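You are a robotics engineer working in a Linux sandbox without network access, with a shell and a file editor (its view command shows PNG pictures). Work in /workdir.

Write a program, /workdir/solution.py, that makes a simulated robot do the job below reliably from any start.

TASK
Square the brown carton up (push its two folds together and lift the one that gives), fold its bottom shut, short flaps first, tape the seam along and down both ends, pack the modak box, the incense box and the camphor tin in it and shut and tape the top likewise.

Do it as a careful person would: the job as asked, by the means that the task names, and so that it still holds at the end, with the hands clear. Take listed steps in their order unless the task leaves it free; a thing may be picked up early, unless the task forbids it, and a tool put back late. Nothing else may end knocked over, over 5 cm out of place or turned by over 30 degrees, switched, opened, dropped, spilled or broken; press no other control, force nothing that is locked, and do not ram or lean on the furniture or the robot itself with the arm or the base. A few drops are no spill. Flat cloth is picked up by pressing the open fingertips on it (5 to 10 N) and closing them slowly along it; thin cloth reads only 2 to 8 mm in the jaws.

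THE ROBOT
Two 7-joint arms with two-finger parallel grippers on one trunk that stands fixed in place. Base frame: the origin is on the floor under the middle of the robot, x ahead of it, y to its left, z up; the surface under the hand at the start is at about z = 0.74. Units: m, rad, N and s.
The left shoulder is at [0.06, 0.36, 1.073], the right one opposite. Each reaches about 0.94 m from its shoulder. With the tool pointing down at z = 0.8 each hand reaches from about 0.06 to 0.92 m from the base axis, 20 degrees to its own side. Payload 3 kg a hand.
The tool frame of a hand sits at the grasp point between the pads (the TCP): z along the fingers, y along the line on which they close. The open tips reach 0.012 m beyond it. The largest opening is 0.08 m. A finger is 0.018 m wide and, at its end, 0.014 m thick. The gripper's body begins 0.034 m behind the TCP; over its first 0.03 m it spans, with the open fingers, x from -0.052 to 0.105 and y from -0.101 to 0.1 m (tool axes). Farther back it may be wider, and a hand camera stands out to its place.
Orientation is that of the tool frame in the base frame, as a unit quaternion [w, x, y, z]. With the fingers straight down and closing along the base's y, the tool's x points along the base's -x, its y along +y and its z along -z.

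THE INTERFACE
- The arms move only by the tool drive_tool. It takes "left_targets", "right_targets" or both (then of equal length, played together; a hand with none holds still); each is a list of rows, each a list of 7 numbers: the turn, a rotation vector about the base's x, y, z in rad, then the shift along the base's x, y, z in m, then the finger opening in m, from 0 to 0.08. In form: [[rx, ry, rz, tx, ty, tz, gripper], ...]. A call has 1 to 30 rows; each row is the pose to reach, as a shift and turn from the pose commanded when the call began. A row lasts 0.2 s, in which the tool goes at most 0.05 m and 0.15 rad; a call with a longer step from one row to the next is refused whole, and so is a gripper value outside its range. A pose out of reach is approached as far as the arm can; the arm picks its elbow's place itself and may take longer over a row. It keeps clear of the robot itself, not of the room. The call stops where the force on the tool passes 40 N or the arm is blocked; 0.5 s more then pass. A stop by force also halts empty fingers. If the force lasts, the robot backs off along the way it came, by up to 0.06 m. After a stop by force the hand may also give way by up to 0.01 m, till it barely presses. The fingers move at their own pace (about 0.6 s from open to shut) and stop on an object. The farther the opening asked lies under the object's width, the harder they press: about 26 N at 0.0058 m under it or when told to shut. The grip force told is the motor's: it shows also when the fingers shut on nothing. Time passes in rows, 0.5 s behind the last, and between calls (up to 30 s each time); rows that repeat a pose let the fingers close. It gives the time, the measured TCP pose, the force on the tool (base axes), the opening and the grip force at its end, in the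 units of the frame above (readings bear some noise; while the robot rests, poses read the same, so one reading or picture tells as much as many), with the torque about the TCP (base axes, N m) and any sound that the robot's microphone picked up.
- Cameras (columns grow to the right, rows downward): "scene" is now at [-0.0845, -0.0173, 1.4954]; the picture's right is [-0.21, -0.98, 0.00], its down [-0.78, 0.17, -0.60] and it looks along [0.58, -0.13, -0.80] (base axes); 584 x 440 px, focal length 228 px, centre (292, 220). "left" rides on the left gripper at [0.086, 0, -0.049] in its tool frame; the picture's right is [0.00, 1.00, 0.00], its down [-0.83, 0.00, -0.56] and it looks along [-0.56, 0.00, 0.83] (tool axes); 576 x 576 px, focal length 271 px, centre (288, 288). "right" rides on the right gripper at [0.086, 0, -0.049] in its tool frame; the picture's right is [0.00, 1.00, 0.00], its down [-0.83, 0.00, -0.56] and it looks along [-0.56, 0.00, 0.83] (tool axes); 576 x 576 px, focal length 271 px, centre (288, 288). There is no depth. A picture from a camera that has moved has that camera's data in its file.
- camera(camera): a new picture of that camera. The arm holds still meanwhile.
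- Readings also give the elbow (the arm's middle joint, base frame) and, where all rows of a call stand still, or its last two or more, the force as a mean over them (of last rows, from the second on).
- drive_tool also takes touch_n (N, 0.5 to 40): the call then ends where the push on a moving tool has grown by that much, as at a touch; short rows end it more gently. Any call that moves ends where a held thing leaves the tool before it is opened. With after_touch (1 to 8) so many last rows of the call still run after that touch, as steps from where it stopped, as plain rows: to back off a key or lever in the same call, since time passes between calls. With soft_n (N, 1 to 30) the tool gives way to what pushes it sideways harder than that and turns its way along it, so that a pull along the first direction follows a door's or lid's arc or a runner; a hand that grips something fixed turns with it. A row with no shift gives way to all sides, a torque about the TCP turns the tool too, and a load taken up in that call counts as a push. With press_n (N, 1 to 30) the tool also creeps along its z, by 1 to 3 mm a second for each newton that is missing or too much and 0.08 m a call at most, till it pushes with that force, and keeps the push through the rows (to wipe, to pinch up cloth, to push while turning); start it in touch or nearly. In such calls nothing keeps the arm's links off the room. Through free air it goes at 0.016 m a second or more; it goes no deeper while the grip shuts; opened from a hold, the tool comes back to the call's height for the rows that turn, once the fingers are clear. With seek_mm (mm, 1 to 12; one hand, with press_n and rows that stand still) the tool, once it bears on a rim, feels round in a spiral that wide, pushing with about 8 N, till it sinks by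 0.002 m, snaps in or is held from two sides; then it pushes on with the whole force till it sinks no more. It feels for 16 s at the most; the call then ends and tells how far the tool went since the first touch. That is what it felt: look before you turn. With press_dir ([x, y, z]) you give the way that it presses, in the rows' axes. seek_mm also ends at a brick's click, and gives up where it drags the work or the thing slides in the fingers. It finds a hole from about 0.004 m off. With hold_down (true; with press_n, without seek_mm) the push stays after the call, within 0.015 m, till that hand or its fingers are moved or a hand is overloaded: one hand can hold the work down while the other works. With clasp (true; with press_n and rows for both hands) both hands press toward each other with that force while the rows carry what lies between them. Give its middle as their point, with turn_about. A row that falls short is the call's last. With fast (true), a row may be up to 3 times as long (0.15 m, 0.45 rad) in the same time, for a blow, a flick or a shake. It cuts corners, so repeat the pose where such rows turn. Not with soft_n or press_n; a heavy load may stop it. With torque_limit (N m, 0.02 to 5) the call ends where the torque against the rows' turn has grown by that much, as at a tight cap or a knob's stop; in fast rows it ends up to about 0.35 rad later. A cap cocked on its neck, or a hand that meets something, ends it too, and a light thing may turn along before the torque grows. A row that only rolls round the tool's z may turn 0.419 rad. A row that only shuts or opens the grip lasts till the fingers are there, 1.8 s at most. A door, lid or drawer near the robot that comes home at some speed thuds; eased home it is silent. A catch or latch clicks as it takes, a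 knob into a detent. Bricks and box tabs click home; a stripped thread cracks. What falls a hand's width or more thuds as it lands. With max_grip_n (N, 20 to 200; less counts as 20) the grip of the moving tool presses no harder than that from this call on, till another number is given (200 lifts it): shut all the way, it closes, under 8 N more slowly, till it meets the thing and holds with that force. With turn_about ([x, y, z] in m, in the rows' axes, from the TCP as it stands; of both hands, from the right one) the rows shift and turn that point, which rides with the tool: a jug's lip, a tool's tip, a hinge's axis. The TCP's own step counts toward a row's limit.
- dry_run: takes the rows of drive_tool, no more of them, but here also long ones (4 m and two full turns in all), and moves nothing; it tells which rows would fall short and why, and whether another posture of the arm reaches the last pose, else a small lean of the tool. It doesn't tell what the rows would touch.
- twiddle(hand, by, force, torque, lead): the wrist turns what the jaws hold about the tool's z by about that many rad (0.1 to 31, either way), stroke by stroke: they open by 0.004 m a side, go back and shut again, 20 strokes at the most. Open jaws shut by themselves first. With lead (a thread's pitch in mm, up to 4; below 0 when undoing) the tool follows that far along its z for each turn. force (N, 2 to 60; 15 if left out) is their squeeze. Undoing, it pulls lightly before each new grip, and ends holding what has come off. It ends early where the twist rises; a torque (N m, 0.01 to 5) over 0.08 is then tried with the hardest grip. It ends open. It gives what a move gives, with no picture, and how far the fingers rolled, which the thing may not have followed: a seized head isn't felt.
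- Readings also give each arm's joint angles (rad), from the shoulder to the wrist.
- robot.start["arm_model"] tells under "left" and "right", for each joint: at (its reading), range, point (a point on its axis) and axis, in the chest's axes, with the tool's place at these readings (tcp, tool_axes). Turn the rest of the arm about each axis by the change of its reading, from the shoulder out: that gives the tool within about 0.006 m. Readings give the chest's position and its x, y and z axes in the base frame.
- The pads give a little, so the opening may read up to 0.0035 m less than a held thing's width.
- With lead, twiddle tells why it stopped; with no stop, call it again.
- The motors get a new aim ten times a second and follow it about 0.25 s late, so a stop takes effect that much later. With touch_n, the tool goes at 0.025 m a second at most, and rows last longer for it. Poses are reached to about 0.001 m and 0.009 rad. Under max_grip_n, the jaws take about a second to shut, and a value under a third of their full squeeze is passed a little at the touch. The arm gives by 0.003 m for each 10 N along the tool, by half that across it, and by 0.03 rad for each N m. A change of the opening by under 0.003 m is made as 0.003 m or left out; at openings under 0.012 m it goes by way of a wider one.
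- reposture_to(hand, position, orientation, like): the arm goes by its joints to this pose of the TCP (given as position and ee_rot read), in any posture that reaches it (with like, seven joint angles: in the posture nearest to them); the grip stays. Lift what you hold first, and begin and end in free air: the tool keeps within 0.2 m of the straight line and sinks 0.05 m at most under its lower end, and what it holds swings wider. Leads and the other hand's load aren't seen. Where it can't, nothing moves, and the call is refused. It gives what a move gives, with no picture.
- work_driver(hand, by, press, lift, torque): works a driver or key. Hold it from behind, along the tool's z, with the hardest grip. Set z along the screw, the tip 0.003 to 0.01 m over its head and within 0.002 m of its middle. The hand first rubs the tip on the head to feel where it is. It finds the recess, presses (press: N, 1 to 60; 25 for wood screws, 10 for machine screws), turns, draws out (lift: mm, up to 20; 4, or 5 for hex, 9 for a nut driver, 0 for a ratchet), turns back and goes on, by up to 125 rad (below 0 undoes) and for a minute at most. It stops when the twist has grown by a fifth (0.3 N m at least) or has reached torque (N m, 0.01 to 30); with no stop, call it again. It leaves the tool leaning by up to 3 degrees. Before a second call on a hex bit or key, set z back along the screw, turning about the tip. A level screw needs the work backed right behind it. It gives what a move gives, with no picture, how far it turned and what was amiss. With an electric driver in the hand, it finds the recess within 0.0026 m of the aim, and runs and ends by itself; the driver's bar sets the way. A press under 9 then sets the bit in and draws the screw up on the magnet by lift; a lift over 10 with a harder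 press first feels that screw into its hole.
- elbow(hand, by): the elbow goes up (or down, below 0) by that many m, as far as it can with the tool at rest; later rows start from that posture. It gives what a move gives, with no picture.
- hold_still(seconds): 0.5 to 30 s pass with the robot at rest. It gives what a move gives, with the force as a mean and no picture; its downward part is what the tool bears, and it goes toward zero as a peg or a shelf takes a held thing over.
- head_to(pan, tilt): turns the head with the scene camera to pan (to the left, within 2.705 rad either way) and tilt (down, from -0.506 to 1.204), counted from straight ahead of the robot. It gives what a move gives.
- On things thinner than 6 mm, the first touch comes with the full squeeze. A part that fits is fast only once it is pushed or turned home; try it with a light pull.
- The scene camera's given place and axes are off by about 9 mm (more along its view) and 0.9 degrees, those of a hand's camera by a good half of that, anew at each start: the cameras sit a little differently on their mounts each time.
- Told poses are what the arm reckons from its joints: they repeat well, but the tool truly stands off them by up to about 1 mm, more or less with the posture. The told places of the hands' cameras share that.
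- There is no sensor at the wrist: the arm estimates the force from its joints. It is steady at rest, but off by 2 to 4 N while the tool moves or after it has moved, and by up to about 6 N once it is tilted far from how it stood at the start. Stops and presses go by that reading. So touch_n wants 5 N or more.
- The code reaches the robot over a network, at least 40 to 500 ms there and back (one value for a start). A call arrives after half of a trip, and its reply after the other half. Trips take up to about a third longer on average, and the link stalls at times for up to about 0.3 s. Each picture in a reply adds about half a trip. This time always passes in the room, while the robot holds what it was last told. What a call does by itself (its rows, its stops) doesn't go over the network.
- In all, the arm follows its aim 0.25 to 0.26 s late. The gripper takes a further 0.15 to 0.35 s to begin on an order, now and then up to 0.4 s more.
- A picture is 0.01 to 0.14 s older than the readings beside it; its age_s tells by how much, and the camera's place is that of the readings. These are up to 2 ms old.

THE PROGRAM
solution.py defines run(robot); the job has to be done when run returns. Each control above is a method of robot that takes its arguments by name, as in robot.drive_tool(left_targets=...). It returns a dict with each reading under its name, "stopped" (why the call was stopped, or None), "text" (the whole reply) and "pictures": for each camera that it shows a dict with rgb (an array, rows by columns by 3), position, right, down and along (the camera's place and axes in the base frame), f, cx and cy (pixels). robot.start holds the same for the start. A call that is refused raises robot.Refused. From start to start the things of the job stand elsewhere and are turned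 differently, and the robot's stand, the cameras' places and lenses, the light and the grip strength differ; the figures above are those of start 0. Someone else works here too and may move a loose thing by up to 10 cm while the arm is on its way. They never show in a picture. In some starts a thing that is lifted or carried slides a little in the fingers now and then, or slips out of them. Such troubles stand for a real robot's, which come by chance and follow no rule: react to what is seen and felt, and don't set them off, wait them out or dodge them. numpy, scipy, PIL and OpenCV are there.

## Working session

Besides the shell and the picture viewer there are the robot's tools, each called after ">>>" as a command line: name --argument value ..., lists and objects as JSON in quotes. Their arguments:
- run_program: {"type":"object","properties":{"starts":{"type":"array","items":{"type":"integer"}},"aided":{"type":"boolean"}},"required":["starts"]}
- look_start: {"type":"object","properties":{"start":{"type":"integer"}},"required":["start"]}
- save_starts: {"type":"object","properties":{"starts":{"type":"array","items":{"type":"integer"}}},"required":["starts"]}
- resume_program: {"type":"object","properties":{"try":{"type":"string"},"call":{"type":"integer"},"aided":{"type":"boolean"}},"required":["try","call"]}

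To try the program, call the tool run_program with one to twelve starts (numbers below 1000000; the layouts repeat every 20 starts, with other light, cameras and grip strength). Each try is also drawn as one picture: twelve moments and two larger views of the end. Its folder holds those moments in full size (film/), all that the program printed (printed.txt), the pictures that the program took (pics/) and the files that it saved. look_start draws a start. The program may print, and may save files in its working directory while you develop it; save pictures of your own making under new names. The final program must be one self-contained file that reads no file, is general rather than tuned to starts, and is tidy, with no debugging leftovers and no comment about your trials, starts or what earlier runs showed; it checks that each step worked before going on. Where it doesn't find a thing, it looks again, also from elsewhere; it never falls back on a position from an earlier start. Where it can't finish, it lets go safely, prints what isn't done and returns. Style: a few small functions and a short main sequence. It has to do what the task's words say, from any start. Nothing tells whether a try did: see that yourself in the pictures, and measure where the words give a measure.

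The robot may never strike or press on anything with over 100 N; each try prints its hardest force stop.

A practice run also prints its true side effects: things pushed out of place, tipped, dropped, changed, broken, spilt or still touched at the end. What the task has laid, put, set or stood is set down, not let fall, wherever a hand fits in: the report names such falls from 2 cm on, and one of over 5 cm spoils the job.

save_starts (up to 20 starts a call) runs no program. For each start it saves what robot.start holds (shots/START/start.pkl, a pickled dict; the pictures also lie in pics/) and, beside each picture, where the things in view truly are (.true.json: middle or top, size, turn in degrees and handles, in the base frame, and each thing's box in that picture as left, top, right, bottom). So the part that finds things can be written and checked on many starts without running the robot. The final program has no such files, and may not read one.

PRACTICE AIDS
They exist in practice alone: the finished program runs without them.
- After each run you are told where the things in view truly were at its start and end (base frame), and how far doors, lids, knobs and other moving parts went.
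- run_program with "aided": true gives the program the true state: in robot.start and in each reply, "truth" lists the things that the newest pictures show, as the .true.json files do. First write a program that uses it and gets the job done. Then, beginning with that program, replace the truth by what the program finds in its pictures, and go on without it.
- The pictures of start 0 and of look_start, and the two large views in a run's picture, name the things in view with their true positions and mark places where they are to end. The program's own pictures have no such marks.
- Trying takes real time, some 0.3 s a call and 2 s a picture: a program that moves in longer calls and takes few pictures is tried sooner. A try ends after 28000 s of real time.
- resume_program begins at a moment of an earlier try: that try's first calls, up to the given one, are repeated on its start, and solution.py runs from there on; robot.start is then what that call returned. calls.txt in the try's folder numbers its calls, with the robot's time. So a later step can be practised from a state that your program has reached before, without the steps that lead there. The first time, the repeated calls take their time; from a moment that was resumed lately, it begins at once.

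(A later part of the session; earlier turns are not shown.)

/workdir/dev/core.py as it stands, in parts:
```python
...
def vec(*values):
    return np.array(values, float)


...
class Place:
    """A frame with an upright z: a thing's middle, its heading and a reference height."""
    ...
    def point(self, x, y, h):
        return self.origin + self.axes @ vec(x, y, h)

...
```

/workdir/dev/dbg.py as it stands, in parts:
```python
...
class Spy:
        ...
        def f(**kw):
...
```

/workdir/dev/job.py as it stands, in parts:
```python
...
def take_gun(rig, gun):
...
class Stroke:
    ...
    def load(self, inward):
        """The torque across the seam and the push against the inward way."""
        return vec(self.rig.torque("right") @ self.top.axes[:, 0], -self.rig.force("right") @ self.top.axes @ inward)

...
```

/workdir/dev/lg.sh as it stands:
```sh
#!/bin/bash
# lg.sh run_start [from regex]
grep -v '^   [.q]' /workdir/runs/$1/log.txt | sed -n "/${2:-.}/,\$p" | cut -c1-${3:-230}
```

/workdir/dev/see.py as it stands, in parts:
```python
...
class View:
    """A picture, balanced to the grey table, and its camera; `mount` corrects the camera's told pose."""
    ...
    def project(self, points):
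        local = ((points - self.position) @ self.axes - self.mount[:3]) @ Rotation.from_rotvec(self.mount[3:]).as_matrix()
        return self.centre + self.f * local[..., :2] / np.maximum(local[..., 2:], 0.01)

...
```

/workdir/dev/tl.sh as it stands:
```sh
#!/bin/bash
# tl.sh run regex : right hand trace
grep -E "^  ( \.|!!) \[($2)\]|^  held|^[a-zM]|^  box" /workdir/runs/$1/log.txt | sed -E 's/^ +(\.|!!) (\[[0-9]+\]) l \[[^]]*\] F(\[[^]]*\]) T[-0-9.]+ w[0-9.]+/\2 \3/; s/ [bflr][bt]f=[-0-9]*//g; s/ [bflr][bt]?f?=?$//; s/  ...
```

>>> run_program --starts '[50,51,52,53,54,55,56,57,58,59]' --aided true

```text
start 50: the program ran to its end; ended at 1475 s after 749 calls; force stops 0; side effects: none; picture: runs/070_start50/film.png
truly, at the start (base frame, m): modak box middle [0.319, 0.129, 0.76], turned -103.0 degrees; brown carton inside top [0.378, -0.129, 0.813], turned -69.0 degrees; incense box middle [0.431, 0.085, 0.755], turned -93.0 degrees; camphor tin middle [0.551, 0.123, 0.757], turned -62.0 degrees; brown carton back wall middle [0.468, -0.244, 0.751], turned to 178.0 degrees (shut 90.0, open 0.0); brown carton back top flap middle [0.546, -0.214, 0.751], turned to 0.0 degrees (shut 90.0, open 0.0); brown carton back bottom flap middle [0.39, -0.275, 0.751], turned to 0.0 degrees (shut 90.0, open 0.0); carton leaflet middle [0.753, -0.172, 0.873], turned -101.0 degrees; brown carton front top flap middle [0.495, -0.084, 0.742], turned to 0.0 degrees (shut 90.0, open 0.0); brown carton left wall middle [0.406, -0.086, 0.748], turned to 2.0 degrees (shut 90.0, open 0.0); brown carton left top flap middle [0.481, -0.057, 0.748], turned to 0.0 degrees (shut 90.0, open 0.0); brown carton front bottom flap middle [0.339, -0.144, 0.742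], turned to 0.0 degrees (shut 90.0, open 0.0); brown carton left bottom flap middle [0.332, -0.115, 0.748], turned to 0.0 degrees (shut 90.0, open 0.0); red tape gun middle [0.423, -0.498, 0.769], turned 2.0 degrees
truly, at the end (base frame, m): brown carton middle [0.454, -0.243, 0.79], turned -122.0 degrees; red tape gun middle [0.423, -0.5, 0.769], turned 2.0 degrees; brown carton right top flap middle [0.357, -0.261, 0.834], turned to 90.0 degrees (shut 90.0, open 0.0); brown carton right wall middle [0.338, -0.291, 0.79], turned to 89.7 degrees (shut 90.0, open 0.0); brown carton front top flap middle [0.424, -0.224, 0.838], turned to 90.1 degrees (shut 90.0, open 0.0); brown carton back top flap middle [0.362, -0.186, 0.838], turned to 90.3 degrees (shut 90.0, open 0.0); brown carton left top flap middle [0.428, -0.149, 0.834], turned to 90.0 degrees (shut 90.0, open 0.0); brown carton left wall middle [0.447, -0.119, 0.79], turned to 89.7 degrees (shut 90.0, open 0.0)
truly, parts that move: brown carton back wall turns from 90 (shut) to 0 (open) degrees: 178 at the start, 45 to 178 on the way, 90.3 at the end; brown carton back top flap turns from 90 (shut) to 0 (open) degrees: 0 at the start, -95.2 to 90.3 on the way, 90.3 at the end; brown carton back bottom flap turns from 90 (shut) to 0 (open) degrees: 0 at the start, -9.7 to 90.3 on the way, 90 at the end; brown carton front top flap turns from 90 (shut) to 0 (open) degrees: 0 at the start, -98.7 to 90.3 on the way, 90.1 at the end; brown carton left wall turns from 90 (shut) to 0 (open) degrees: 2 at the start, 2 to 135 on the way, 89.7 at the end; brown carton left top flap turns from 90 (shut) to 0 (open) degrees: 0 at the start, -1.4 to 106.3 on the way, 90 at the end; brown carton front bottom flap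 turns from 90 (shut) to 0 (open) degrees: 0 at the start, -2.7 to 90.3 on the way, 90 at the end; brown carton left bottom flap turns from 90 (shut) to 0 (open) degrees: 0 at the start, -6.6 to 105.6 on the way, 89.7 at the end
420 Mishap: the roller does not find the carton
497 Mishap: the roller does not find the carton
577 Mishap: the roller does not find the carton
658 Mishap: the roller does not find the carton
735 Mishap: the roller does not find the carton
746 Stopped: it does not come right. Not done: tape the top, put the tape gun back.

start 51: the program ran to its end; ended at 779 s after 434 calls; force stops 0; side effects: none; picture: runs/070_start51/film.png
truly, at the start (base frame, m): brown carton middle [0.499, -0.183, 0.742], turned -105.0 degrees; modak box middle [0.384, 0.08, 0.76], turned -87.0 degrees; brown carton inside top [0.458, -0.172, 0.813], turned -105.0 degrees; incense box middle [0.51, 0.057, 0.755], turned -101.0 degrees; camphor tin middle [0.628, 0.097, 0.757], turned -106.0 degrees; brown carton back top flap middle [0.544, -0.34, 0.751], turned to 0.0 degrees (shut 90.0, open 0.0); brown carton back wall middle [0.463, -0.318, 0.751], turned to 178.0 degrees (shut 90.0, open 0.0); brown carton front top flap middle [0.58, -0.204, 0.742], turned to 0.0 degrees (shut 90.0, open 0.0); brown carton left top flap middle [0.584, -0.174, 0.748], turned to 0.0 degrees (shut 90.0, open 0.0); brown carton back bottom flap middle [0.382, -0.297, 0.751], turned to 0.0 degrees (shut 90.0, open 0.0); brown carton left wall middle [0.507, -0.154, 0.748], turned to 2.0 degrees (shut 90.0, open 0.0); red tape gun middle [0.497, -0.55, 0.769], turned 11.0 degrees; brown carton front bottom flap middle [0.418, -0.161, 0.742], turned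 to 0.0 degrees (shut 90.0, open 0.0); brown carton left bottom flap middle [0.429, -0.133, 0.748], turned to 0.0 degrees (shut 90.0, open 0.0); carton leaflet middle [0.853, -0.204, 0.873], turned -85.0 degrees
truly, at the end (base frame, m): brown carton middle [0.481, -0.238, 0.79], turned -123.0 degrees; red tape gun middle [0.498, -0.552, 0.769], turned 11.0 degrees; brown carton right top flap middle [0.382, -0.256, 0.834], turned to 89.9 degrees (shut 90.0, open 0.0); brown carton right wall middle [0.364, -0.286, 0.79], turned to 87.3 degrees (shut 90.0, open 0.0); brown carton front top flap middle [0.452, -0.218, 0.838], turned to 90.3 degrees (shut 90.0, open 0.0); brown carton back top flap middle [0.388, -0.184, 0.838], turned to 90.3 degrees (shut 90.0, open 0.0); brown carton left top flap middle [0.457, -0.146, 0.834], turned to 89.9 degrees (shut 90.0, open 0.0); brown carton left wall middle [0.475, -0.116, 0.79], turned to 87.3 degrees (shut 90.0, open 0.0)
truly, parts that move: brown carton back top flap turns from 90 (shut) to 0 (open) degrees: 0 at the start, -95.9 to 90.3 on the way, 90.3 at the end; brown carton back wall turns from 90 (shut) to 0 (open) degrees: 178 at the start, 45 to 178 on the way, 92.7 at the end; brown carton front top flap turns from 90 (shut) to 0 (open) degrees: 0 at the start, -98.1 to 90.3 on the way, 90.3 at the end; brown carton left top flap turns from 90 (shut) to 0 (open) degrees: 0 at the start, -1.7 to 107.1 on the way, 89.9 at the end; brown carton back bottom flap turns from 90 (shut) to 0 (open) degrees: 0 at the start, -9.3 to 90.3 on the way, 90 at the end; brown carton left wall turns from 90 (shut) to 0 (open) degrees: 2 at the start, 2 to 135 on the way, 87.3 at the end; brown carton front bottom flap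 turns from 90 (shut) to 0 (open) degrees: 0 at the start, -1.9 to 90.3 on the way, 90 at the end; brown carton left bottom flap turns from 90 (shut) to 0 (open) degrees: 0 at the start, -8.7 to 107 on the way, 89.7 at the end
431 The carton is packed and taped.

start 52: the program ran to its end; ended at 1633 s after 844 calls; force stops 0; side effects: none; picture: runs/070_start52/film.png
truly, at the start (base frame, m): brown carton middle [0.562, -0.044, 0.742], turned -96.0 degrees; modak box middle [0.482, 0.169, 0.76], turned -89.0 degrees; brown carton inside top [0.52, -0.039, 0.813], turned -96.0 degrees; incense box middle [0.558, 0.148, 0.755], turned -79.0 degrees; camphor tin middle [0.688, 0.173, 0.757], turned -123.0 degrees; brown carton back wall middle [0.548, -0.183, 0.751], turned to 178.0 degrees (shut 90.0, open 0.0); brown carton back bottom flap middle [0.465, -0.174, 0.751], turned to 0.0 degrees (shut 90.0, open 0.0); brown carton front bottom flap middle [0.479, -0.035, 0.742], turned to 0.0 degrees (shut 90.0, open 0.0); brown carton back top flap middle [0.631, -0.191, 0.751], turned to 0.0 degrees (shut 90.0, open 0.0); brown carton left wall middle [0.565, -0.014, 0.748], turned to 2.0 degrees (shut 90.0, open 0.0); brown carton left bottom flap middle [0.486, -0.006, 0.748], turned to 0.0 degrees (shut 90.0, open 0.0); brown carton front top flap middle [0.646, -0.052, 0.742], turned to 0.0 degrees (shut 90.0, open 0.0); brown carton left top flap middle [0.645, -0.022, 0.748], turned to 0.0 degrees (shut 90.0, open 0.0); carton leaflet middle [0.858, -0.105, 0.873], turned -100.0 degrees; red tape gun middle [0.556, -0.453, 0.769], turned 19.0 degrees
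truly, at the end (base frame, m): brown carton middle [0.409, -0.128, 0.859], turned -126.0 degrees; modak box middle [0.482, 0.169, 0.76], turned -89.0 degrees; brown carton inside top [0.467, -0.17, 0.901], turned -126.0 degrees; incense box middle [0.558, 0.148, 0.755], turned -79.0 degrees; camphor tin middle [0.688, 0.173, 0.757], turned -123.0 degrees; brown carton right bottom flap middle [0.428, -0.227, 0.903], turned to 89.8 degrees (shut 90.0, open 0.0); brown carton right wall middle [0.406, -0.255, 0.859], turned to 87.4 degrees (shut 90.0, open 0.0); red tape gun middle [0.559, -0.46, 0.769], turned 20.0 degrees; brown carton back bottom flap middle [0.493, -0.197, 0.907], turned to 90.1 degrees (shut 90.0, open 0.0); brown carton left bottom flap middle [0.503, -0.118, 0.903], turned to 89.8 degrees (shut 90.0, open 0.0); brown carton left wall middle [0.525, -0.091, 0.859], turned to 87.4 degrees (shut 90.0, open 0.0); brown carton back wall middle [0.522, -0.218, 0.859], turned to 92.6 degrees (shut 90.0, open 0.0); brown carton front bottom flap middle [0.438, -0.149, 0.907], turned to 90.2 degrees (shut 90.0, open 0.0); brown carton right top flap middle [0.406, -0.255, 0.779], turned to 0.3 degrees (shut 90.0, open 0.0); brown carton left top flap middle [0.526, -0.09, 0.779], turned to -0.5 degrees (shut 90.0, open 0.0); brown carton back top flap middle [0.521, -0.217, 0.775], turned to 1.4 degrees (shut 90.0, open 0.0)
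truly, parts that move: brown carton back wall turns from 90 (shut) to 0 (open) degrees: 178 at the start, 45 to 178 on the way, 92.6 at the end; brown carton back bottom flap turns from 90 (shut) to 0 (open) degrees: 0 at the start, -9.5 to 90.3 on the way, 90.1 at the end; brown carton front bottom flap turns from 90 (shut) to 0 (open) degrees: 0 at the start, -0.6 to 90.4 on the way, 90.2 at the end; brown carton back top flap turns from 90 (shut) to 0 (open) degrees: 0 at the start, -1.4 to 2.9 on the way, 1.4 at the end; brown carton left wall turns from 90 (shut) to 0 (open) degrees: 2 at the start, 2 to 135 on the way, 87.4 at the end; brown carton left bottom flap turns from 90 (shut) to 0 (open) degrees: 0 at the start, -8.2 to 107.8 on the way, 89.8 at the end; brown carton front top flap turns from 90 (shut) to 0 (open) degrees: 0 at the start, -2.2 to 8.5 on the way, -0.9 at the end; brown carton left top flap turns from 90 (shut) to 0 (open) degrees: 0 at the start, -1 to 0 on the way, -0.5 at the end
841 Stopped: it does not come right. Not done: tape the bottom, turn the carton over, pack the modak box, pack the

start 53: the program ran to its end; ended at 861 s after 450 calls; force stops 0; side effects: none; picture: runs/070_start53/film.png
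truly, at the start (base frame, m): modak box middle [0.308, 0.122, 0.76], turned -85.0 degrees; brown carton inside top [0.346, -0.093, 0.813], turned -99.0 degrees; incense box middle [0.406, 0.157, 0.755], turned -124.0 degrees; camphor tin middle [0.519, 0.191, 0.757], turned -81.0 degrees; carton leaflet middle [0.717, -0.147, 0.873], turned -89.0 degrees; brown carton back top flap middle [0.45, -0.25, 0.751], turned to 0.0 degrees (shut 90.0, open 0.0); brown carton front top flap middle [0.471, -0.111, 0.742], turned to 0.0 degrees (shut 90.0, open 0.0); brown carton left top flap middle [0.472, -0.081, 0.748], turned to 0.0 degrees (shut 90.0, open 0.0); brown carton back wall middle [0.367, -0.237, 0.751], turned to 178.0 degrees (shut 90.0, open 0.0); brown carton left wall middle [0.393, -0.069, 0.748], turned to 2.0 degrees (shut 90.0, open 0.0); red tape gun middle [0.434, -0.441, 0.769], turned 15.0 degrees; brown carton back bottom flap middle [0.284, -0.225, 0.751], turned to 0.0 degrees (shut 90.0, open 0.0); brown carton left bottom flap middle [0.314, -0.057, 0.748], turned to 0.0 degrees (shut 90.0, open 0.0); brown carton front bottom flap middle [0.305, -0.086, 0.742], turned to 0.0 degrees (shut 90.0, open 0.0)
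truly, at the end (base frame, m): brown carton middle [0.441, -0.207, 0.79], turned -123.0 degrees; red tape gun middle [0.439, -0.441, 0.769], turned 15.0 degrees; brown carton right top flap middle [0.342, -0.225, 0.834], turned to 89.9 degrees (shut 90.0, open 0.0); brown carton left top flap middle [0.417, -0.116, 0.834], turned to 89.9 degrees (shut 90.0, open 0.0); brown carton right wall middle [0.323, -0.255, 0.79], turned to 87.5 degrees (shut 90.0, open 0.0); brown carton left wall middle [0.435, -0.085, 0.79], turned to 87.5 degrees (shut 90.0, open 0.0); brown carton front top flap middle [0.411, -0.188, 0.838], turned to 90.2 degrees (shut 90.0, open 0.0); brown carton back top flap middle [0.348, -0.153, 0.838], turned to 90.2 degrees (shut 90.0, open 0.0)
truly, parts that move: brown carton back top flap turns from 90 (shut) to 0 (open) degrees: 0 at the start, -95.9 to 90.3 on the way, 90.2 at the end; brown carton front top flap turns from 90 (shut) to 0 (open) degrees: 0 at the start, -97.8 to 90.3 on the way, 90.2 at the end; brown carton left top flap turns from 90 (shut) to 0 (open) degrees: 0 at the start, -1.1 to 106.3 on the way, 89.9 at the end; brown carton back wall turns from 90 (shut) to 0 (open) degrees: 178 at the start, 45 to 178 on the way, 92.5 at the end; brown carton left wall turns from 90 (shut) to 0 (open) degrees: 2 at the start, 2 to 135 on the way, 87.5 at the end; brown carton back bottom flap turns from 90 (shut) to 0 (open) degrees: 0 at the start, -9.6 to 90.3 on the way, 90 at the end; brown carton left bottom flap turns from 90 (shut) to 0 (open) degrees: 0 at the start, -7.9 to 106.9 on the way, 89.7 at the end; brown carton front bottom flap turns from 90 (shut) to 0 (open) degrees: 0 at the start, -1.5 to 90.3 on the way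, 90 at the end
447 The carton is packed and taped.

start 54: the program ran to its end; ended at 742 s after 438 calls; force stops 0; side effects: none; picture: runs/070_start54/film.png
truly, at the start (base frame, m): modak box middle [0.304, 0.124, 0.76], turned -84.0 degrees; brown carton inside top [0.341, -0.081, 0.813], turned -70.0 degrees; incense box middle [0.424, 0.174, 0.755], turned -103.0 degrees; camphor tin middle [0.51, 0.179, 0.757], turned -79.0 degrees; brown carton back top flap middle [0.507, -0.17, 0.751], turned to 0.0 degrees (shut 90.0, open 0.0); brown carton back wall middle [0.428, -0.198, 0.751], turned to 178.0 degrees (shut 90.0, open 0.0); brown carton back bottom flap middle [0.349, -0.227, 0.751], turned to 0.0 degrees (shut 90.0, open 0.0); carton leaflet middle [0.739, -0.135, 0.873], turned -94.0 degrees; red tape gun middle [0.425, -0.444, 0.769], turned 17.0 degrees; brown carton front top flap middle [0.46, -0.038, 0.742], turned to 0.0 degrees (shut 90.0, open 0.0); brown carton left top flap middle [0.446, -0.011, 0.748], turned to 0.0 degrees (shut 90.0, open 0.0); brown carton left wall middle [0.371, -0.038, 0.748], turned to 2.0 degrees (shut 90.0, open 0.0); brown carton front bottom flap middle [0.302, -0.095, 0.742], turned to 0.0 degrees (shut 90.0, open 0.0); brown carton left bottom flap middle [0.295, -0.065, 0.748], turned to 0.0 degrees (shut 90.0, open 0.0)
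truly, at the end (base frame, m): brown carton middle [0.44, -0.207, 0.79], turned -124.0 degrees; red tape gun middle [0.426, -0.443, 0.769], turned 16.0 degrees; brown carton right top flap middle [0.34, -0.224, 0.834], turned to 89.9 degrees (shut 90.0, open 0.0); brown carton left top flap middle [0.416, -0.115, 0.834], turned to 89.9 degrees (shut 90.0, open 0.0); brown carton right wall middle [0.322, -0.254, 0.79], turned to 87.4 degrees (shut 90.0, open 0.0); brown carton left wall middle [0.434, -0.085, 0.79], turned to 87.4 degrees (shut 90.0, open 0.0); brown carton front top flap middle [0.41, -0.187, 0.838], turned to 90.3 degrees (shut 90.0, open 0.0); brown carton back top flap middle [0.346, -0.152, 0.838], turned to 90.3 degrees (shut 90.0, open 0.0)
truly, parts that move: brown carton back top flap turns from 90 (shut) to 0 (open) degrees: 0 at the start, -95.6 to 90.3 on the way, 90.3 at the end; brown carton back wall turns from 90 (shut) to 0 (open) degrees: 178 at the start, 45 to 178 on the way, 92.6 at the end; brown carton back bottom flap turns from 90 (shut) to 0 (open) degrees: 0 at the start, -9.9 to 90.3 on the way, 90 at the end; brown carton front top flap turns from 90 (shut) to 0 (open) degrees: 0 at the start, -97.9 to 90.3 on the way, 90.3 at the end; brown carton left top flap turns from 90 (shut) to 0 (open) degrees: 0 at the start, -1.4 to 106 on the way, 89.9 at the end; brown carton left wall turns from 90 (shut) to 0 (open) degrees: 2 at the start, 2 to 135 on the way, 87.4 at the end; brown carton front bottom flap turns from 90 (shut) to 0 (open) degrees: 0 at the start, -2.5 to 90.3 on the way, 90 at the end; brown carton left bottom flap turns from 90 (shut) to 0 (open) degrees: 0 at the start, -7.1 to 110 on the way, 89.7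 at the end
266 Mishap: stopped in row 13 (left hand): the held thing left the tool; the commanded pose is now the measured on
435 The carton is packed and taped.

start 55: the program ran to its end; ended at 854 s after 460 calls; force stops 2, the hardest at 53 N; side effects: none; picture: runs/070_start55/film.png
truly, at the start (base frame, m): brown carton middle [0.46, -0.13, 0.742], turned -90.0 degrees; modak box middle [0.37, 0.11, 0.76], turned -90.0 degrees; brown carton inside top [0.417, -0.13, 0.813], turned -90.0 degrees; incense box middle [0.47, 0.11, 0.755], turned -90.0 degrees; camphor tin middle [0.57, 0.11, 0.757], turned -90.0 degrees; brown carton back top flap middle [0.543, -0.27, 0.751], turned to 0.0 degrees (shut 90.0, open 0.0); carton leaflet middle [0.76, -0.18, 0.873], turned -90.0 degrees; brown carton back wall middle [0.46, -0.27, 0.751], turned to 178.0 degrees (shut 90.0, open 0.0); brown carton front top flap middle [0.543, -0.13, 0.742], turned to 0.0 degrees (shut 90.0, open 0.0); brown carton left top flap middle [0.539, -0.1, 0.748], turned to 0.0 degrees (shut 90.0, open 0.0); brown carton back bottom flap middle [0.376, -0.27, 0.751], turned to 0.0 degrees (shut 90.0, open 0.0); red tape gun middle [0.47, -0.5, 0.769], turned 10.0 degrees; brown carton left wall middle [0.46, -0.1, 0.748], turned to 2.0 degrees (shut 90.0, open 0.0); brown carton front bottom flap middle [0.376, -0.13, 0.742], turned to 0.0 degrees (shut 90.0, open 0.0); brown carton left bottom flap middle [0.38, -0.1, 0.748], turned to 0.0 degrees (shut 90.0, open 0.0)
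truly, at the end (base frame, m): brown carton middle [0.441, -0.208, 0.79], turned -124.0 degrees; red tape gun middle [0.472, -0.501, 0.769], turned 10.0 degrees; brown carton right top flap middle [0.342, -0.225, 0.834], turned to 89.9 degrees (shut 90.0, open 0.0); brown carton left top flap middle [0.418, -0.117, 0.834], turned to 89.9 degrees (shut 90.0, open 0.0); brown carton right wall middle [0.323, -0.255, 0.79], turned to 87.4 degrees (shut 90.0, open 0.0); brown carton left wall middle [0.437, -0.086, 0.79], turned to 87.4 degrees (shut 90.0, open 0.0); brown carton front top flap middle [0.412, -0.188, 0.838], turned to 90.2 degrees (shut 90.0, open 0.0); brown carton back top flap middle [0.348, -0.153, 0.838], turned to 90.2 degrees (shut 90.0, open 0.0)
truly, parts that move: brown carton back top flap turns from 90 (shut) to 0 (open) degrees: 0 at the start, -94.6 to 90.3 on the way, 90.2 at the end; brown carton back wall turns from 90 (shut) to 0 (open) degrees: 178 at the start, 45 to 178 on the way, 92.6 at the end; brown carton front top flap turns from 90 (shut) to 0 (open) degrees: 0 at the start, -98.8 to 90.3 on the way, 90.2 at the end; brown carton left top flap turns from 90 (shut) to 0 (open) degrees: 0 at the start, -1.6 to 105.3 on the way, 89.9 at the end; brown carton back bottom flap turns from 90 (shut) to 0 (open) degrees: 0 at the start, -9.6 to 90.3 on the way, 90 at the end; brown carton left wall turns from 90 (shut) to 0 (open) degrees: 2 at the start, 2 to 135 on the way, 87.4 at the end; brown carton front bottom flap turns from 90 (shut) to 0 (open) degrees: 0 at the start, -0.4 to 90.3 on the way, 90 at the end; brown carton left bottom flap turns from 90 (shut) to 0 (open) degrees: 0 at the start, -8.3 to 107.2 on the way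, 89.7 at the end
208 Mishap: stopped in row 6 (right hand): the force on the tool passed its limit at 40 N (the readings are from a
218 Mishap: stopped in row 6 (right hand): the force on the tool passed its limit at 53 N (the readings are from a
457 The carton is packed and taped.

start 56: the program ran to its end; ended at 748 s after 436 calls; force stops 0; side effects: none; picture: runs/070_start56/film.png
truly, at the start (base frame, m): brown carton middle [0.494, -0.102, 0.742], turned -102.0 degrees; modak box middle [0.334, 0.12, 0.76], turned -90.0 degrees; brown carton inside top [0.453, -0.093, 0.813], turned -102.0 degrees; incense box middle [0.507, 0.08, 0.755], turned -90.0 degrees; camphor tin middle [0.589, 0.097, 0.757], turned -51.0 degrees; brown carton back top flap middle [0.546, -0.256, 0.751], turned to 0.0 degrees (shut 90.0, open 0.0); carton leaflet middle [0.774, -0.176, 0.873], turned -88.0 degrees; brown carton back wall middle [0.464, -0.238, 0.751], turned to 178.0 degrees (shut 90.0, open 0.0); brown carton front top flap middle [0.576, -0.12, 0.742], turned to 0.0 degrees (shut 90.0, open 0.0); brown carton left top flap middle [0.579, -0.089, 0.748], turned to 0.0 degrees (shut 90.0, open 0.0); brown carton left wall middle [0.501, -0.072, 0.748], turned to 2.0 degrees (shut 90.0, open 0.0); brown carton back bottom flap middle [0.382, -0.22, 0.751], turned to 0.0 degrees (shut 90.0, open 0.0); red tape gun middle [0.481, -0.502, 0.769], turned 11.0 degrees; brown carton front bottom flap middle [0.413, -0.083, 0.742], turned to 0.0 degrees (shut 90.0, open 0.0); brown carton left bottom flap middle [0.423, -0.055, 0.748], turned to 0.0 degrees (shut 90.0, open 0.0)
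truly, at the end (base frame, m): brown carton middle [0.481, -0.211, 0.79], turned -124.0 degrees; red tape gun middle [0.482, -0.501, 0.769], turned 11.0 degrees; brown carton right top flap middle [0.381, -0.228, 0.834], turned to 89.9 degrees (shut 90.0, open 0.0); brown carton right wall middle [0.363, -0.258, 0.79], turned to 87.3 degrees (shut 90.0, open 0.0); brown carton left top flap middle [0.458, -0.119, 0.834], turned to 89.9 degrees (shut 90.0, open 0.0); brown carton front top flap middle [0.451, -0.191, 0.838], turned to 90.3 degrees (shut 90.0, open 0.0); brown carton left wall middle [0.476, -0.089, 0.79], turned to 87.3 degrees (shut 90.0, open 0.0); brown carton back top flap middle [0.388, -0.156, 0.838], turned to 90.2 degrees (shut 90.0, open 0.0); brown carton back wall middle [0.358, -0.136, 0.79], turned to 92.7 degrees (shut 90.0, open 0.0)
truly, parts that move: brown carton back top flap turns from 90 (shut) to 0 (open) degrees: 0 at the start, -96.5 to 90.3 on the way, 90.2 at the end; brown carton back wall turns from 90 (shut) to 0 (open) degrees: 178 at the start, 45 to 178 on the way, 92.7 at the end; brown carton front top flap turns from 90 (shut) to 0 (open) degrees: 0 at the start, -99.3 to 90.3 on the way, 90.3 at the end; brown carton left top flap turns from 90 (shut) to 0 (open) degrees: 0 at the start, -1.8 to 104.9 on the way, 89.9 at the end; brown carton left wall turns from 90 (shut) to 0 (open) degrees: 2 at the start, 2 to 135 on the way, 87.3 at the end; brown carton back bottom flap turns from 90 (shut) to 0 (open) degrees: 0 at the start, -9.7 to 90.3 on the way, 90 at the end; brown carton front bottom flap turns from 90 (shut) to 0 (open) degrees: 0 at the start, -1.7 to 90.3 on the way, 90 at the end; brown carton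 left bottom flap turns from 90 (shut) to 0 (open) degrees: 0 at the start, -7.5 to 107.5 on the way, 89.7 at the end
433 The carton is packed and taped.

start 57: the program ran to its end; ended at 745 s after 438 calls; force stops 0; side effects: none; picture: runs/070_start57/film.png
truly, at the start (base frame, m): brown carton middle [0.478, -0.069, 0.742], turned -98.0 degrees; modak box middle [0.425, 0.19, 0.76], turned -101.0 degrees; brown carton inside top [0.436, -0.063, 0.813], turned -98.0 degrees; incense box middle [0.547, 0.202, 0.755], turned -58.0 degrees; camphor tin middle [0.646, 0.209, 0.757], turned -92.0 degrees; brown carton back top flap middle [0.542, -0.219, 0.751], turned to 0.0 degrees (shut 90.0, open 0.0); brown carton back wall middle [0.459, -0.207, 0.751], turned to 178.0 degrees (shut 90.0, open 0.0); red tape gun middle [0.512, -0.413, 0.769], turned 18.0 degrees; brown carton front top flap middle [0.561, -0.08, 0.742], turned to 0.0 degrees (shut 90.0, open 0.0); brown carton left top flap middle [0.561, -0.05, 0.748], turned to 0.0 degrees (shut 90.0, open 0.0); carton leaflet middle [0.832, -0.071, 0.873], turned -101.0 degrees; brown carton left wall middle [0.482, -0.039, 0.748], turned to 2.0 degrees (shut 90.0, open 0.0); brown carton back bottom flap middle [0.376, -0.196, 0.751], turned to 0.0 degrees (shut 90.0, open 0.0); brown carton front bottom flap middle [0.395, -0.057, 0.742], turned to 0.0 degrees (shut 90.0, open 0.0); brown carton left bottom flap middle [0.403, -0.028, 0.748], turned to 0.0 degrees (shut 90.0, open 0.0)
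truly, at the end (base frame, m): brown carton middle [0.472, -0.207, 0.79], turned -123.0 degrees; red tape gun middle [0.514, -0.414, 0.769], turned 18.0 degrees; brown carton right top flap middle [0.373, -0.225, 0.834], turned to 89.9 degrees (shut 90.0, open 0.0); brown carton right wall middle [0.354, -0.255, 0.79], turned to 87.4 degrees (shut 90.0, open 0.0); brown carton left top flap middle [0.448, -0.116, 0.834], turned to 89.9 degrees (shut 90.0, open 0.0); brown carton left wall middle [0.466, -0.085, 0.79], turned to 87.4 degrees (shut 90.0, open 0.0); brown carton front top flap middle [0.442, -0.188, 0.838], turned to 90.3 degrees (shut 90.0, open 0.0); brown carton back top flap middle [0.378, -0.153, 0.838], turned to 90.2 degrees (shut 90.0, open 0.0); brown carton back wall middle [0.349, -0.133, 0.79], turned to 92.6 degrees (shut 90.0, open 0.0)
truly, parts that move: brown carton back top flap turns from 90 (shut) to 0 (open) degrees: 0 at the start, -96.3 to 90.3 on the way, 90.2 at the end; brown carton back wall turns from 90 (shut) to 0 (open) degrees: 178 at the start, 45 to 178 on the way, 92.6 at the end; brown carton front top flap turns from 90 (shut) to 0 (open) degrees: 0 at the start, -99.5 to 90.3 on the way, 90.3 at the end; brown carton left top flap turns from 90 (shut) to 0 (open) degrees: 0 at the start, -1.3 to 106 on the way, 89.9 at the end; brown carton left wall turns from 90 (shut) to 0 (open) degrees: 2 at the start, 2 to 135 on the way, 87.4 at the end; brown carton back bottom flap turns from 90 (shut) to 0 (open) degrees: 0 at the start, -9.2 to 90.3 on the way, 90 at the end; brown carton front bottom flap turns from 90 (shut) to 0 (open) degrees: 0 at the start, -0.5 to 90.3 on the way, 90 at the end; brown carton left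 bottom flap turns from 90 (shut) to 0 (open) degrees: 0 at the start, -8.3 to 106.2 on the way, 89.7 at the end
435 The carton is packed and taped.

start 58: the program ran to its end; ended at 747 s after 441 calls; force stops 1, the hardest at 40 N; side effects: none; picture: runs/070_start58/film.png
truly, at the start (base frame, m): brown carton middle [0.41, -0.18, 0.742], turned -90.0 degrees; modak box middle [0.32, 0.06, 0.76], turned -90.0 degrees; brown carton inside top [0.367, -0.18, 0.813], turned -90.0 degrees; incense box middle [0.42, 0.06, 0.755], turned -90.0 degrees; camphor tin middle [0.52, 0.06, 0.757], turned -90.0 degrees; brown carton back wall middle [0.41, -0.32, 0.751], turned to 178.0 degrees (shut 90.0, open 0.0); brown carton back top flap middle [0.493, -0.32, 0.751], turned to 0.0 degrees (shut 90.0, open 0.0); brown carton back bottom flap middle [0.326, -0.32, 0.751], turned to 0.0 degrees (shut 90.0, open 0.0); red tape gun middle [0.42, -0.55, 0.769], turned 10.0 degrees; brown carton front top flap middle [0.493, -0.18, 0.742], turned to 0.0 degrees (shut 90.0, open 0.0); brown carton left wall middle [0.41, -0.15, 0.748], turned to 2.0 degrees (shut 90.0, open 0.0); brown carton front bottom flap middle [0.326, -0.18, 0.742], turned to 0.0 degrees (shut 90.0, open 0.0); brown carton left top flap middle [0.489, -0.15, 0.748], turned to 0.0 degrees (shut 90.0, open 0.0); brown carton left bottom flap middle [0.33, -0.15, 0.748], turned to 0.0 degrees (shut 90.0, open 0.0); carton leaflet middle [0.71, -0.23, 0.873], turned -90.0 degrees
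truly, at the end (base frame, m): brown carton middle [0.441, -0.235, 0.79], turned -123.0 degrees; red tape gun middle [0.422, -0.551, 0.769], turned 10.0 degrees; brown carton right top flap middle [0.342, -0.252, 0.834], turned to 89.9 degrees (shut 90.0, open 0.0); brown carton right wall middle [0.323, -0.283, 0.79], turned to 87.3 degrees (shut 90.0, open 0.0); brown carton front top flap middle [0.411, -0.215, 0.838], turned to 90.3 degrees (shut 90.0, open 0.0); brown carton left top flap middle [0.417, -0.144, 0.834], turned to 89.9 degrees (shut 90.0, open 0.0); brown carton back top flap middle [0.348, -0.181, 0.838], turned to 90.3 degrees (shut 90.0, open 0.0); brown carton left wall middle [0.435, -0.113, 0.79], turned to 87.3 degrees (shut 90.0, open 0.0)
truly, parts that move: brown carton back wall turns from 90 (shut) to 0 (open) degrees: 178 at the start, 45 to 178 on the way, 92.7 at the end; brown carton back top flap turns from 90 (shut) to 0 (open) degrees: 0 at the start, -95.1 to 90.3 on the way, 90.3 at the end; brown carton back bottom flap turns from 90 (shut) to 0 (open) degrees: 0 at the start, -12.3 to 90.3 on the way, 90 at the end; brown carton front top flap turns from 90 (shut) to 0 (open) degrees: 0 at the start, -98.4 to 90.3 on the way, 90.3 at the end; brown carton left wall turns from 90 (shut) to 0 (open) degrees: 2 at the start, 2 to 135 on the way, 87.3 at the end; brown carton front bottom flap turns from 90 (shut) to 0 (open) degrees: 0 at the start, -2.1 to 90.3 on the way, 90 at the end; brown carton left top flap turns from 90 (shut) to 0 (open) degrees: 0 at the start, -1.7 to 104.8 on the way, 89.9 at the end; brown carton left bottom flap turns from 90 (shut) to 0 (open) degrees: 0 at the start, -7.4 to 107.6 on the way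, 89.7 at the end
33 Mishap: stopped in row 5 (right hand): the force on the tool passed its limit at 40 N (the readings are from a
438 The carton is packed and taped.

start 59: the program ran to its end; ended at 896 s after 524 calls; force stops 0; side effects: none; picture: runs/070_start59/film.png
truly, at the start (base frame, m): brown carton middle [0.488, -0.058, 0.742], turned -96.0 degrees; modak box middle [0.346, 0.135, 0.76], turned -65.0 degrees; brown carton inside top [0.446, -0.053, 0.813], turned -96.0 degrees; incense box middle [0.444, 0.121, 0.755], turned -102.0 degrees; camphor tin middle [0.555, 0.2, 0.757], turned -92.0 degrees; brown carton back top flap middle [0.556, -0.206, 0.751], turned to 0.0 degrees (shut 90.0, open 0.0); carton leaflet middle [0.781, -0.147, 0.873], turned -83.0 degrees; brown carton back wall middle [0.472, -0.197, 0.751], turned to 178.0 degrees (shut 90.0, open 0.0); red tape gun middle [0.455, -0.427, 0.769], turned 1.0 degrees; brown carton front top flap middle [0.571, -0.067, 0.742], turned to 0.0 degrees (shut 90.0, open 0.0); brown carton back bottom flap middle [0.389, -0.187, 0.751], turned to 0.0 degrees (shut 90.0, open 0.0); brown carton left top flap middle [0.571, -0.037, 0.748], turned to 0.0 degrees (shut 90.0, open 0.0); brown carton left wall middle [0.491, -0.028, 0.748], turned to 2.0 degrees (shut 90.0, open 0.0); brown carton front bottom flap middle [0.405, -0.048, 0.742], turned to 0.0 degrees (shut 90.0, open 0.0); brown carton left bottom flap middle [0.412, -0.019, 0.748], turned to 0.0 degrees (shut 90.0, open 0.0)
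truly, at the end (base frame, m): brown carton middle [0.536, -0.137, 0.79], turned -91.0 degrees; modak box middle [0.346, 0.135, 0.76], turned -65.0 degrees; brown carton inside top [0.464, -0.136, 0.748], turned -91.0 degrees; incense box middle [0.444, 0.121, 0.755], turned -102.0 degrees; camphor tin middle [0.555, 0.2, 0.757], turned -92.0 degrees; brown carton left top flap middle [0.465, -0.035, 0.87], turned to -1.1 degrees (shut 90.0, open 0.0); red tape gun middle [0.455, -0.466, 0.769], turned 1.0 degrees; brown carton right top flap middle [0.463, -0.239, 0.87], turned to 1.4 degrees (shut 90.0, open 0.0); brown carton left wall middle [0.465, -0.036, 0.79], turned to 88.4 degrees (shut 90.0, open 0.0); brown carton right wall middle [0.462, -0.24, 0.79], turned to 88.4 degrees (shut 90.0, open 0.0); brown carton back top flap middle [0.366, -0.139, 0.862], turned to -47.7 degrees (shut 90.0, open 0.0); brown carton front top flap middle [0.563, -0.137, 0.861], turned to -49.3 degrees (shut 90.0, open 0.0); brown carton left bottom flap middle [0.465, -0.072, 0.746], turned to 89.8 degrees (shut 90.0, open 0.0); brown carton back wall middle [0.392, -0.139, 0.79], turned to 91.6 degrees (shut 90.0, open 0.0)
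truly, parts that move: brown carton back top flap turns from 90 (shut) to 0 (open) degrees: 0 at the start, -95.7 to 2.4 on the way, -47.7 at the end; brown carton back wall turns from 90 (shut) to 0 (open) degrees: 178 at the start, 45 to 178 on the way, 91.6 at the end; brown carton front top flap turns from 90 (shut) to 0 (open) degrees: 0 at the start, -98.6 to 8.5 on the way, -49.3 at the end; brown carton back bottom flap turns from 90 (shut) to 0 (open) degrees: 0 at the start, -9.4 to 90.3 on the way, 90 at the end; brown carton left top flap turns from 90 (shut) to 0 (open) degrees: 0 at the start, -1.4 to 0 on the way, -1.1 at the end; brown carton left wall turns from 90 (shut) to 0 (open) degrees: 2 at the start, 2 to 135 on the way, 88.4 at the end; brown carton front bottom flap turns from 90 (shut) to 0 (open) degrees: 0 at the start, -2 to 90.4 on the way, 90.1 at the end; brown carton left bottom flap turns from 90 (shut) to 0 (open) degrees: 0 at the start, -7.5 to 107.5 on the way, 89.8 at the end
161 Mishap: a pose is out of reach
240 Mishap: the roller does not find the carton
393 Mishap: the modak box is not where it was seen
424 Mishap: the modak box is not where it was seen
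455 Mishap: the modak box is not where it was seen
486 Mishap: the modak box is not where it was seen
517 Mishap: the modak box is not where it was seen
521 Stopped: it does not come right. Not done: pack the modak box, pack the incense box, pack the camphor tin, fol
```

```bash
cd /workdir/dev; cat > sm.sh <<'E'
#!/bin/bash
# sm.sh run starts... : compact summary
r=$1; shift
for s in "$@"; do L=/workdir/runs/${r}_start$s/log.txt; echo -n "== $s "; grep -hE "^(tape_seam|take_gun)" $L | sed -E 's/[0-9]+:r/r/g; s/[0-9]+:s/s/g; s/^take_gun.*G/G/; s/tape_seam [0-9-]+//; s/snap/S/g' | tr '\n' '|'; echo; grep -hE "^[a-z_]+ [0-9]+-[0-9]+ F" $L | awk '{split(substr($3,2),f,"/"); m=substr($4,3)+0; if (f[1]>29||f[2]>29||($4 ~ /^[lr]\(/ && m<0.07 && $1!="tape_seam")) printf "%s %s %s %s %s; ", $1,$2,$3,$4,$5}'; grep -h "^content" $L | awk '{printf "%s ",$NF}'; echo; done
E
chmod +x sm.sh; ./sm.sh 070 5{0..9}
```

```text
== 50 G27| F20/9 r r r r rrr r rr r r S|G28| F20/30 r r r r r rr rrr r r r|G28| F21/31 r rr r r r rr rrr r r r|G28| F21/27 r rr r r r rr rrr r r r|G28| F22/32 r r r r r rr rr r r r|G28| F21/28 r rr r rr r rr rrr r r|
tape_seam 385-420 F20/30 393:r 394:r; tape_seam 462-497 F21/31 471:r 472:rr; tape_seam 619-658 F22/32 628:r 632:r; 0.1 55.3 0.0 21.0 0.0 9.1 
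== 51 G32| F20/13 r rr r rrr r rr r r S|G33| F21/13 r r r r rrr r rr r r S, rS, r S|
0.0 54.7 0.0 25.3 0.0 7.8 
== 52 G22| F21/9 r r r rr r rr S|G22| F21/9 r r rrr r rr S|G22| F21/9 r r rrr r rr S|G22| F20/8 r r rrr r rr S|G22| F20/9 r r rrr r rr S|G22| F20/9 r r rrr r rr S|G22| F21/8 r r r rr rrr S|G22| F20/8 r r rrr r rr S|G22| F20/9 r r rrr r rr S|G22| F21/8 r r rrr r rr S|G22| F19/10 r r rrr r rr S|

== 53 G25| F21/8 l(0.01, 1) r rr r r rrr r rr r r S|G26| F21/10 l(0.08, 1) r S, r S, rr r r rrr r rr r r S|
0.1 55.7 0.0 24.0 0.0 7.4 
== 54 G40| F21/9 l(0.01, 1) r rr r rrr r rr r r S|G41| F22/12 l(0.08, 1) r rr r rrr r rr r rS, r S, r S|
0.1 55.9 0.0 23.0 0.0 8.4 
== 55 G33| F20/9 l(0.0, 1) r rr r rrr r rr r r S|G33| F20/8 l(0.08, 1) r r r r rrr r rr r rS, r S, r S|
0.0 51.6 0.0 27.0 0.0 8.2 
== 56 G38| F21/8 r rr r rrr r rr r r S|G39| F21/8 r rr r rrr r rr r r S, rS, r S|
0.0 53.8 0.0 22.6 0.0 9.3 
== 57 G33| F22/11 r rr r rrr r rr r r S|G33| F21/8 r rr r rrr r rr r r S, rS, r S|
0.2 55.5 0.0 24.1 0.0 8.3 
== 58 G44| F21/9 r r r r rrr r rr r r S|G45| F21/9 r rr r rrr r rr r r S|
0.0 55.8 0.0 27.7 0.0 7.6 
== 59 G33| F2/4|G33| F21/31 r rr r rr rrr r r r|G34| F21/11 r rr r rrr rrr r r S|
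tape_seam 203-240 F21/31 213:r 214:rr; 0.0 0.1 0.2 0.1 0.1 
```

```bash
cd /workdir/dev; cat > tr.sh <<'E'
#!/bin/bash
# tr.sh run from to : compact right-hand trace
./tl.sh $1 '[0-9]+' 400 | sed -n "/^\[$2\]/,/^\[$3\]/p" | sed -E 's/\] \[[^]]*\] r/]/; s/\(0\.([0-9]+),-0\.([0-9]+),0\.[0-9]+,(-?[0-9]+)\)/\1,\2,\3/; s/ r?w=[0-9]*//' | cut -c1-${4:-120}
E
chmod +x tr.sh; ./tr.sh 070_start50 407 420; echo; ./tr.sh 070_start52 165 200 | head -42
```

```text
[407] [ 0.295 -0.345 1. ] F[4. 2. 6.] T0.53 w0.0235 394,198,-34 rip, rip
[408] [ 0.257 -0.4 0.942] F[ 2. -1. 5.] T0.90 w0.0241 394,198,-34 rip, rip, rip
[409] [ 0.262 -0.393 0.942] F[ 1. -3. 6.] T1.06 w0.0241 394,198,-34 rip
[410] [ 0.264 -0.391 0.942] F[ 2. -2. 6.] T0.86 w0.0241 394,198,-34 
[411] [ 0.265 -0.388 0.942] F[ 2. -2. 6.] T0.97 w0.0241 394,198,-34 
[412] [ 0.267 -0.385 0.942] F[ 2. -2. 5.] T0.92 w0.0241 394,198,-34 
[413] [ 0.269 -0.383 0.943] F[ 1. -2. 5.] T1.00 w0.0241 394,198,-34 rip
[414] [ 0.27 -0.381 0.942] F[ 2. -1. 6.] T0.98 w0.0241 394,198,-34 
[415] [ 0.272 -0.378 0.942] F[ 3. -2. 6.] T0.95 w0.0241 394,198,-34 
[416] [ 0.274 -0.375 0.942] F[ 4. -1. 7.] T0.88 w0.0241 394,198,-34 
 held 417 red tape gun [-48. 25. 18. 37. -5. -14.] w0.0241
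[417] [ 0.276 -0.373 0.942] F[ 4. -2. 6.] T0.93 w0.0241 394,198,-34 
[418] [ 0.277 -0.37 0.942] F[ 4. -3. 6.] T1.10 w0.0241 394,198,-34 rip
[419] [ 0.279 -0.367 0.942] F[ 4. -2. 6.] T0.95 w0.0245 394,198,-34 
[420] [ 0.281 -0.365 0.942] F[ 3. -2. 6.] T1.03 w0.0245 394,198,-34 

[165] [0.598 0.017 1.044] F[ 0. 0. -6.] T0.01 w0.0220 464,170,-35 
[166] [ 0.585 -0.002 1.044] F[ 0. 0. -6.] T-0.10 w0.0220 465,170,-36 
[167] [ 0.578 -0.012 1.045] F[ 1. 5. -6.] T0.55 w0.0220 465,170,-36 
[168] [ 0.577 -0.014 1.044] F[ 1. 5. -6.] T0.51 w0.0220 465,170,-36 
[169] [ 0.577 -0.015 1.044] F[ 1. 5. -6.] T0.57 w0.0223 465,170,-36 
[170] [ 0.576 -0.016 1.044] F[ 1. 4. -7.] T0.60 w0.0223 465,170,-36 
[171] [ 0.575 -0.016 1.044] F[ 1. 5. -6.] T0.53 w0.0223 465,170,-36 
[172] [ 0.574 -0.017 1.044] F[ 1. 5. -7.] T0.51 w0.0226 465,170,-36 
[173] [ 0.573 -0.019 1.044] F[ 2. 5. -7.] T0.56 w0.0229 465,170,-36 
 held 174 red tape gun [-47. 21. 21. 37. -3. -16.] w0.0229
[174] [ 0.572 -0.02 1.044] F[ 1. 5. -7.] T0.59 w0.0229 465,170,-36 
[175] [ 0.571 -0.021 1.044] F[ 1. 5. -7.] T0.65 w0.0229 465,170,-36 
[176] [ 0.57 -0.022 1.092] F[ 2. 4. -6.] T0.53 w0.0232 465,170,-36 
 held 177 red tape gun [-49. 17. 23. 37. 0. -15.] w0.0220
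[177] [ 0.571 -0.021 1.107] F[ 2. -0. -4.] T0.02 w0.0220 465,170,-36 
[178] [ 0.572 -0.021 1.1 ] F[ 2. -0. -3.] T-0.01 w0.0220 465,170,-36 
[179] [ 0.571 -0.021 1.099] F[1. 1. 4.] T-0.44 w0.0220 465,170,-36 rip
[180] [ 0.571 -0.02 1.099] F[2. 1. 4.] T-0.43 w0.0220 465,170,-36 
[181] [ 0.571 -0.021 1.097] F[1. 1. 4.] T-0.76 w0.0223 465,170,-36 
[182] [ 0.571 -0.021 1.097] F[2. 1. 1.] T-0.49 w0.0223 465,170,-36 
[183] [ 0.558 -0.04 1.097] F[1. 2. 1.] T-0.55 w0.0223 465,170,-36 rip
[184] [ 0.558 -0.04 1.097] F[1. 2. 1.] T-0.65 w0.0223 465,170,-36 rip
[185] [ 0.558 -0.041 1.096] F[2. 1. 1.] T-0.57 w0.0226 465,170,-36 
[186] [ 0.558 -0.04 1.096] F[2. 1. 1.] T-0.56 w0.0226 465,170,-36 
[187] [ 0.558 -0.04 1.096] F[2. 1. 0.] T-0.58 w0.0226 466,171,-36 
[188] [ 0.423 -0.227 1.092] F[2. 2. 1.] T0.56 w0.0223 466,171,-36 rip, rip
[189] [ 0.403 -0.255 1.076] F[ 2. 3. -0.] T0.61 w0.0223 466,171,-36 rip
[190] [ 0.339 -0.344 1.076] F[ 2. 1. -0.] T0.51 w0.0223 466,171,-36 rip, rip
[191] [ 0.3 -0.399 1.016] F[ 2. 1. -6.] T-0.36 w0.0220 466,171,-36 
[192] [ 0.305 -0.392 1.016] F[ 1. -2. -6.] T-0.52 w0.0220 466,171,-36 
[193] [ 0.307 -0.39 1.017] F[ 1. -2. -6.] T-0.42 w0.0226 466,171,-36 
 held 194 red tape gun [-50. 14. 20. 38. 2. -14.] w0.0232
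[194] [ 0.309 -0.387 1.016] F[ 1. -2. -6.] T-0.33 w0.0232 466,171,-36 
[195] [ 0.309 -0.387 0.988] F[ 1. -1. -5.] T-0.61 w0.0232 466,171,-36 
[196] [ 0.334 -0.352 1.032] F[ 2. -1. -6.] T-0.10 w0.0232 466,171,-36 
[197] [ 0.357 -0.32 1.055] F[ 1. -4. -5.] T-0.60 w0.0232 466,171,-36 snap
[198] [ 0.344 -0.337 1.073] F[ 2. 1. -6.] T0.03 w0.0223 466,171,-36 
 held 199 red tape gun [-50. 17. 21. 36. -0. -15.] w0.0220
[199] [ 0.362 -0.311 1.212] F[ 2. -0. -6.] T0.06 w0.0220 466,171,-36 
[200] [ 0.363 -0.312 1.211] F[ 1. -0. -5.] T0.09 w0.0220 465,170,-36 
```

```bash
cd /workdir/dev; ./lg.sh 070_start52 | grep -m4 "red1"; cat > gn.py <<'E'
import sys; sys.argv=sys.argv[:1]
exec(open('/workdir/dev/ep.py').read().split("if __name__")[0])
run='/workdir/runs/070_start52'; m=vec(*json.load(open(sorted(glob.glob(run+'/see_*.json'))[0]))['mounts'][2])
n=[l.split() for l in open(run+'/log.txt') if 'red1' in l]
ims=[]
for l in n[2:3]:
    f=glob.glob(f'{run}/pics/{int(l[1]):03d}_right.json')[0]; j=json.load(open(f)); rgb=cv2.imread(f[:-4]+'png'); v=View({**j,'rgb':rgb[...,::-1]},m); P=Place(*map(float,l[3:6]))
    for h in (.054,.03):
        g=np.array([[P.point(x,y,h) for x in np.arange(-.11,.25,.0005)] for y in np.arange(.1,-.07,-.0005)])
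        im=cv2.remap(rgb,np.float32(v.project(g)),None,cv2.INTER_CUBIC)
        for x in np.arange(-.1,.25,.02):
            for y in np.arange(-.06,.1,.02): cv2.circle(im,(int((x+.11)*2000),int((.1-y)*2000)),3 if abs(x)+abs(y)<1e-6 else 1,(255,255,0),-1)
        ims.append(im)
cv2.imwrite('/workdir/pics/a.png',np.vstack(ims))
E
python3 gn.py
```

```text
  see 23 red1 0.512 -0.483 19.8 q0.82 err 1 4 1
  see 149 red1 0.512 -0.483 19.8 q0.82 err 1 4 1
  see 151 red1 0.513 -0.486 19.3 q0.97 err 2 1 0
  see 153 red1 0.512 -0.486 19.4 q0.93 err 1 1 0Traceback (most recent call last):
  File "/workdir/dev/gn.py", line 7, in <module>
    f=glob.glob(f'{run}/pics/{int(l[1]):03d}_right.json')[0]; j=json.load(open(f)); rgb=cv2.imread(f[:-4]+'png'); v=View({**j,'rgb':rgb[...,::-1]},m); P=Place(*map(float,l[3:6]))
      ~~~~~~~~~~~~~~~~~~~~~~~~~~~~~~~~~~~~~~~~~~~~~~~~~~~^^^
IndexError: list index out of range
```

View /workdir/pics/a.png

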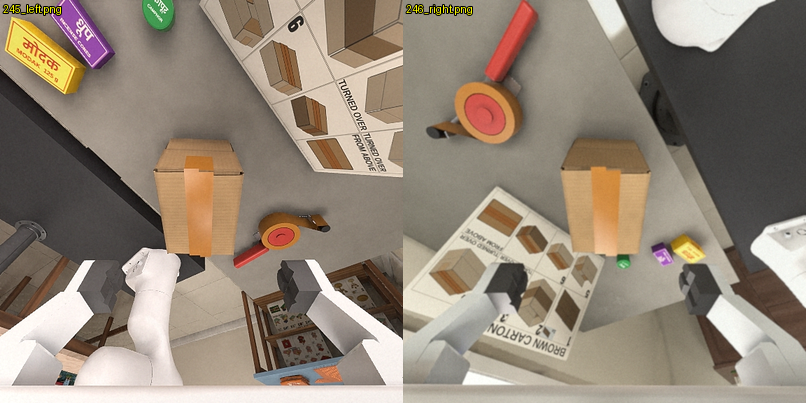

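```bash
cd /workdir/dev; ls ../runs/070_start52/pics | grep png | tr '\n' ' ' | cut -c1-700; echo; ls ../runs/070_start52/pics | wc -l; sed -i 's/070_start52/070_start51/' gn.py; python3 gn.py
```

```text
000_left.png 000_right.png 000_scene.png 005_scene.png 006_scene.png 008_left.png 011_left.png 013_left.png 019_right.png 021_right.png 024_right.png 027_scene.png 028_scene.png 029_scene.png 030_scene.png 031_scene.png 033_scene.png 034_left.png 035_right.png 052_scene.png 053_left.png 054_right.png 073_scene.png 074_left.png 075_right.png 095_scene.png 096_left.png 097_right.png 112_scene.png 113_left.png 114_right.png 126_scene.png 127_left.png 128_right.png 155_scene.png 156_left.png 157_right.png 169_scene.png 170_left.png 171_right.png 175_scene.png 177_right.png 179_right.png 244_scene.png 245_left.png 246_right.png 250_scene.png 252_right.png 254_right.png 309_scene.png 310_left.png 

212Traceback (most recent call last):
  File "/workdir/dev/gn.py", line 7, in <module>
    f=glob.glob(f'{run}/pics/{int(l[1]):03d}_right.json')[0]; j=json.load(open(f)); rgb=cv2.imread(f[:-4]+'png'); v=View({**j,'rgb':rgb[...,::-1]},m); P=Place(*map(float,l[3:6]))
      ~~~~~~~~~~~~~~~~~~~~~~~~~~~~~~~~~~~~~~~~~~~~~~~~~~~^^^
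IndexError: list index out of range
```

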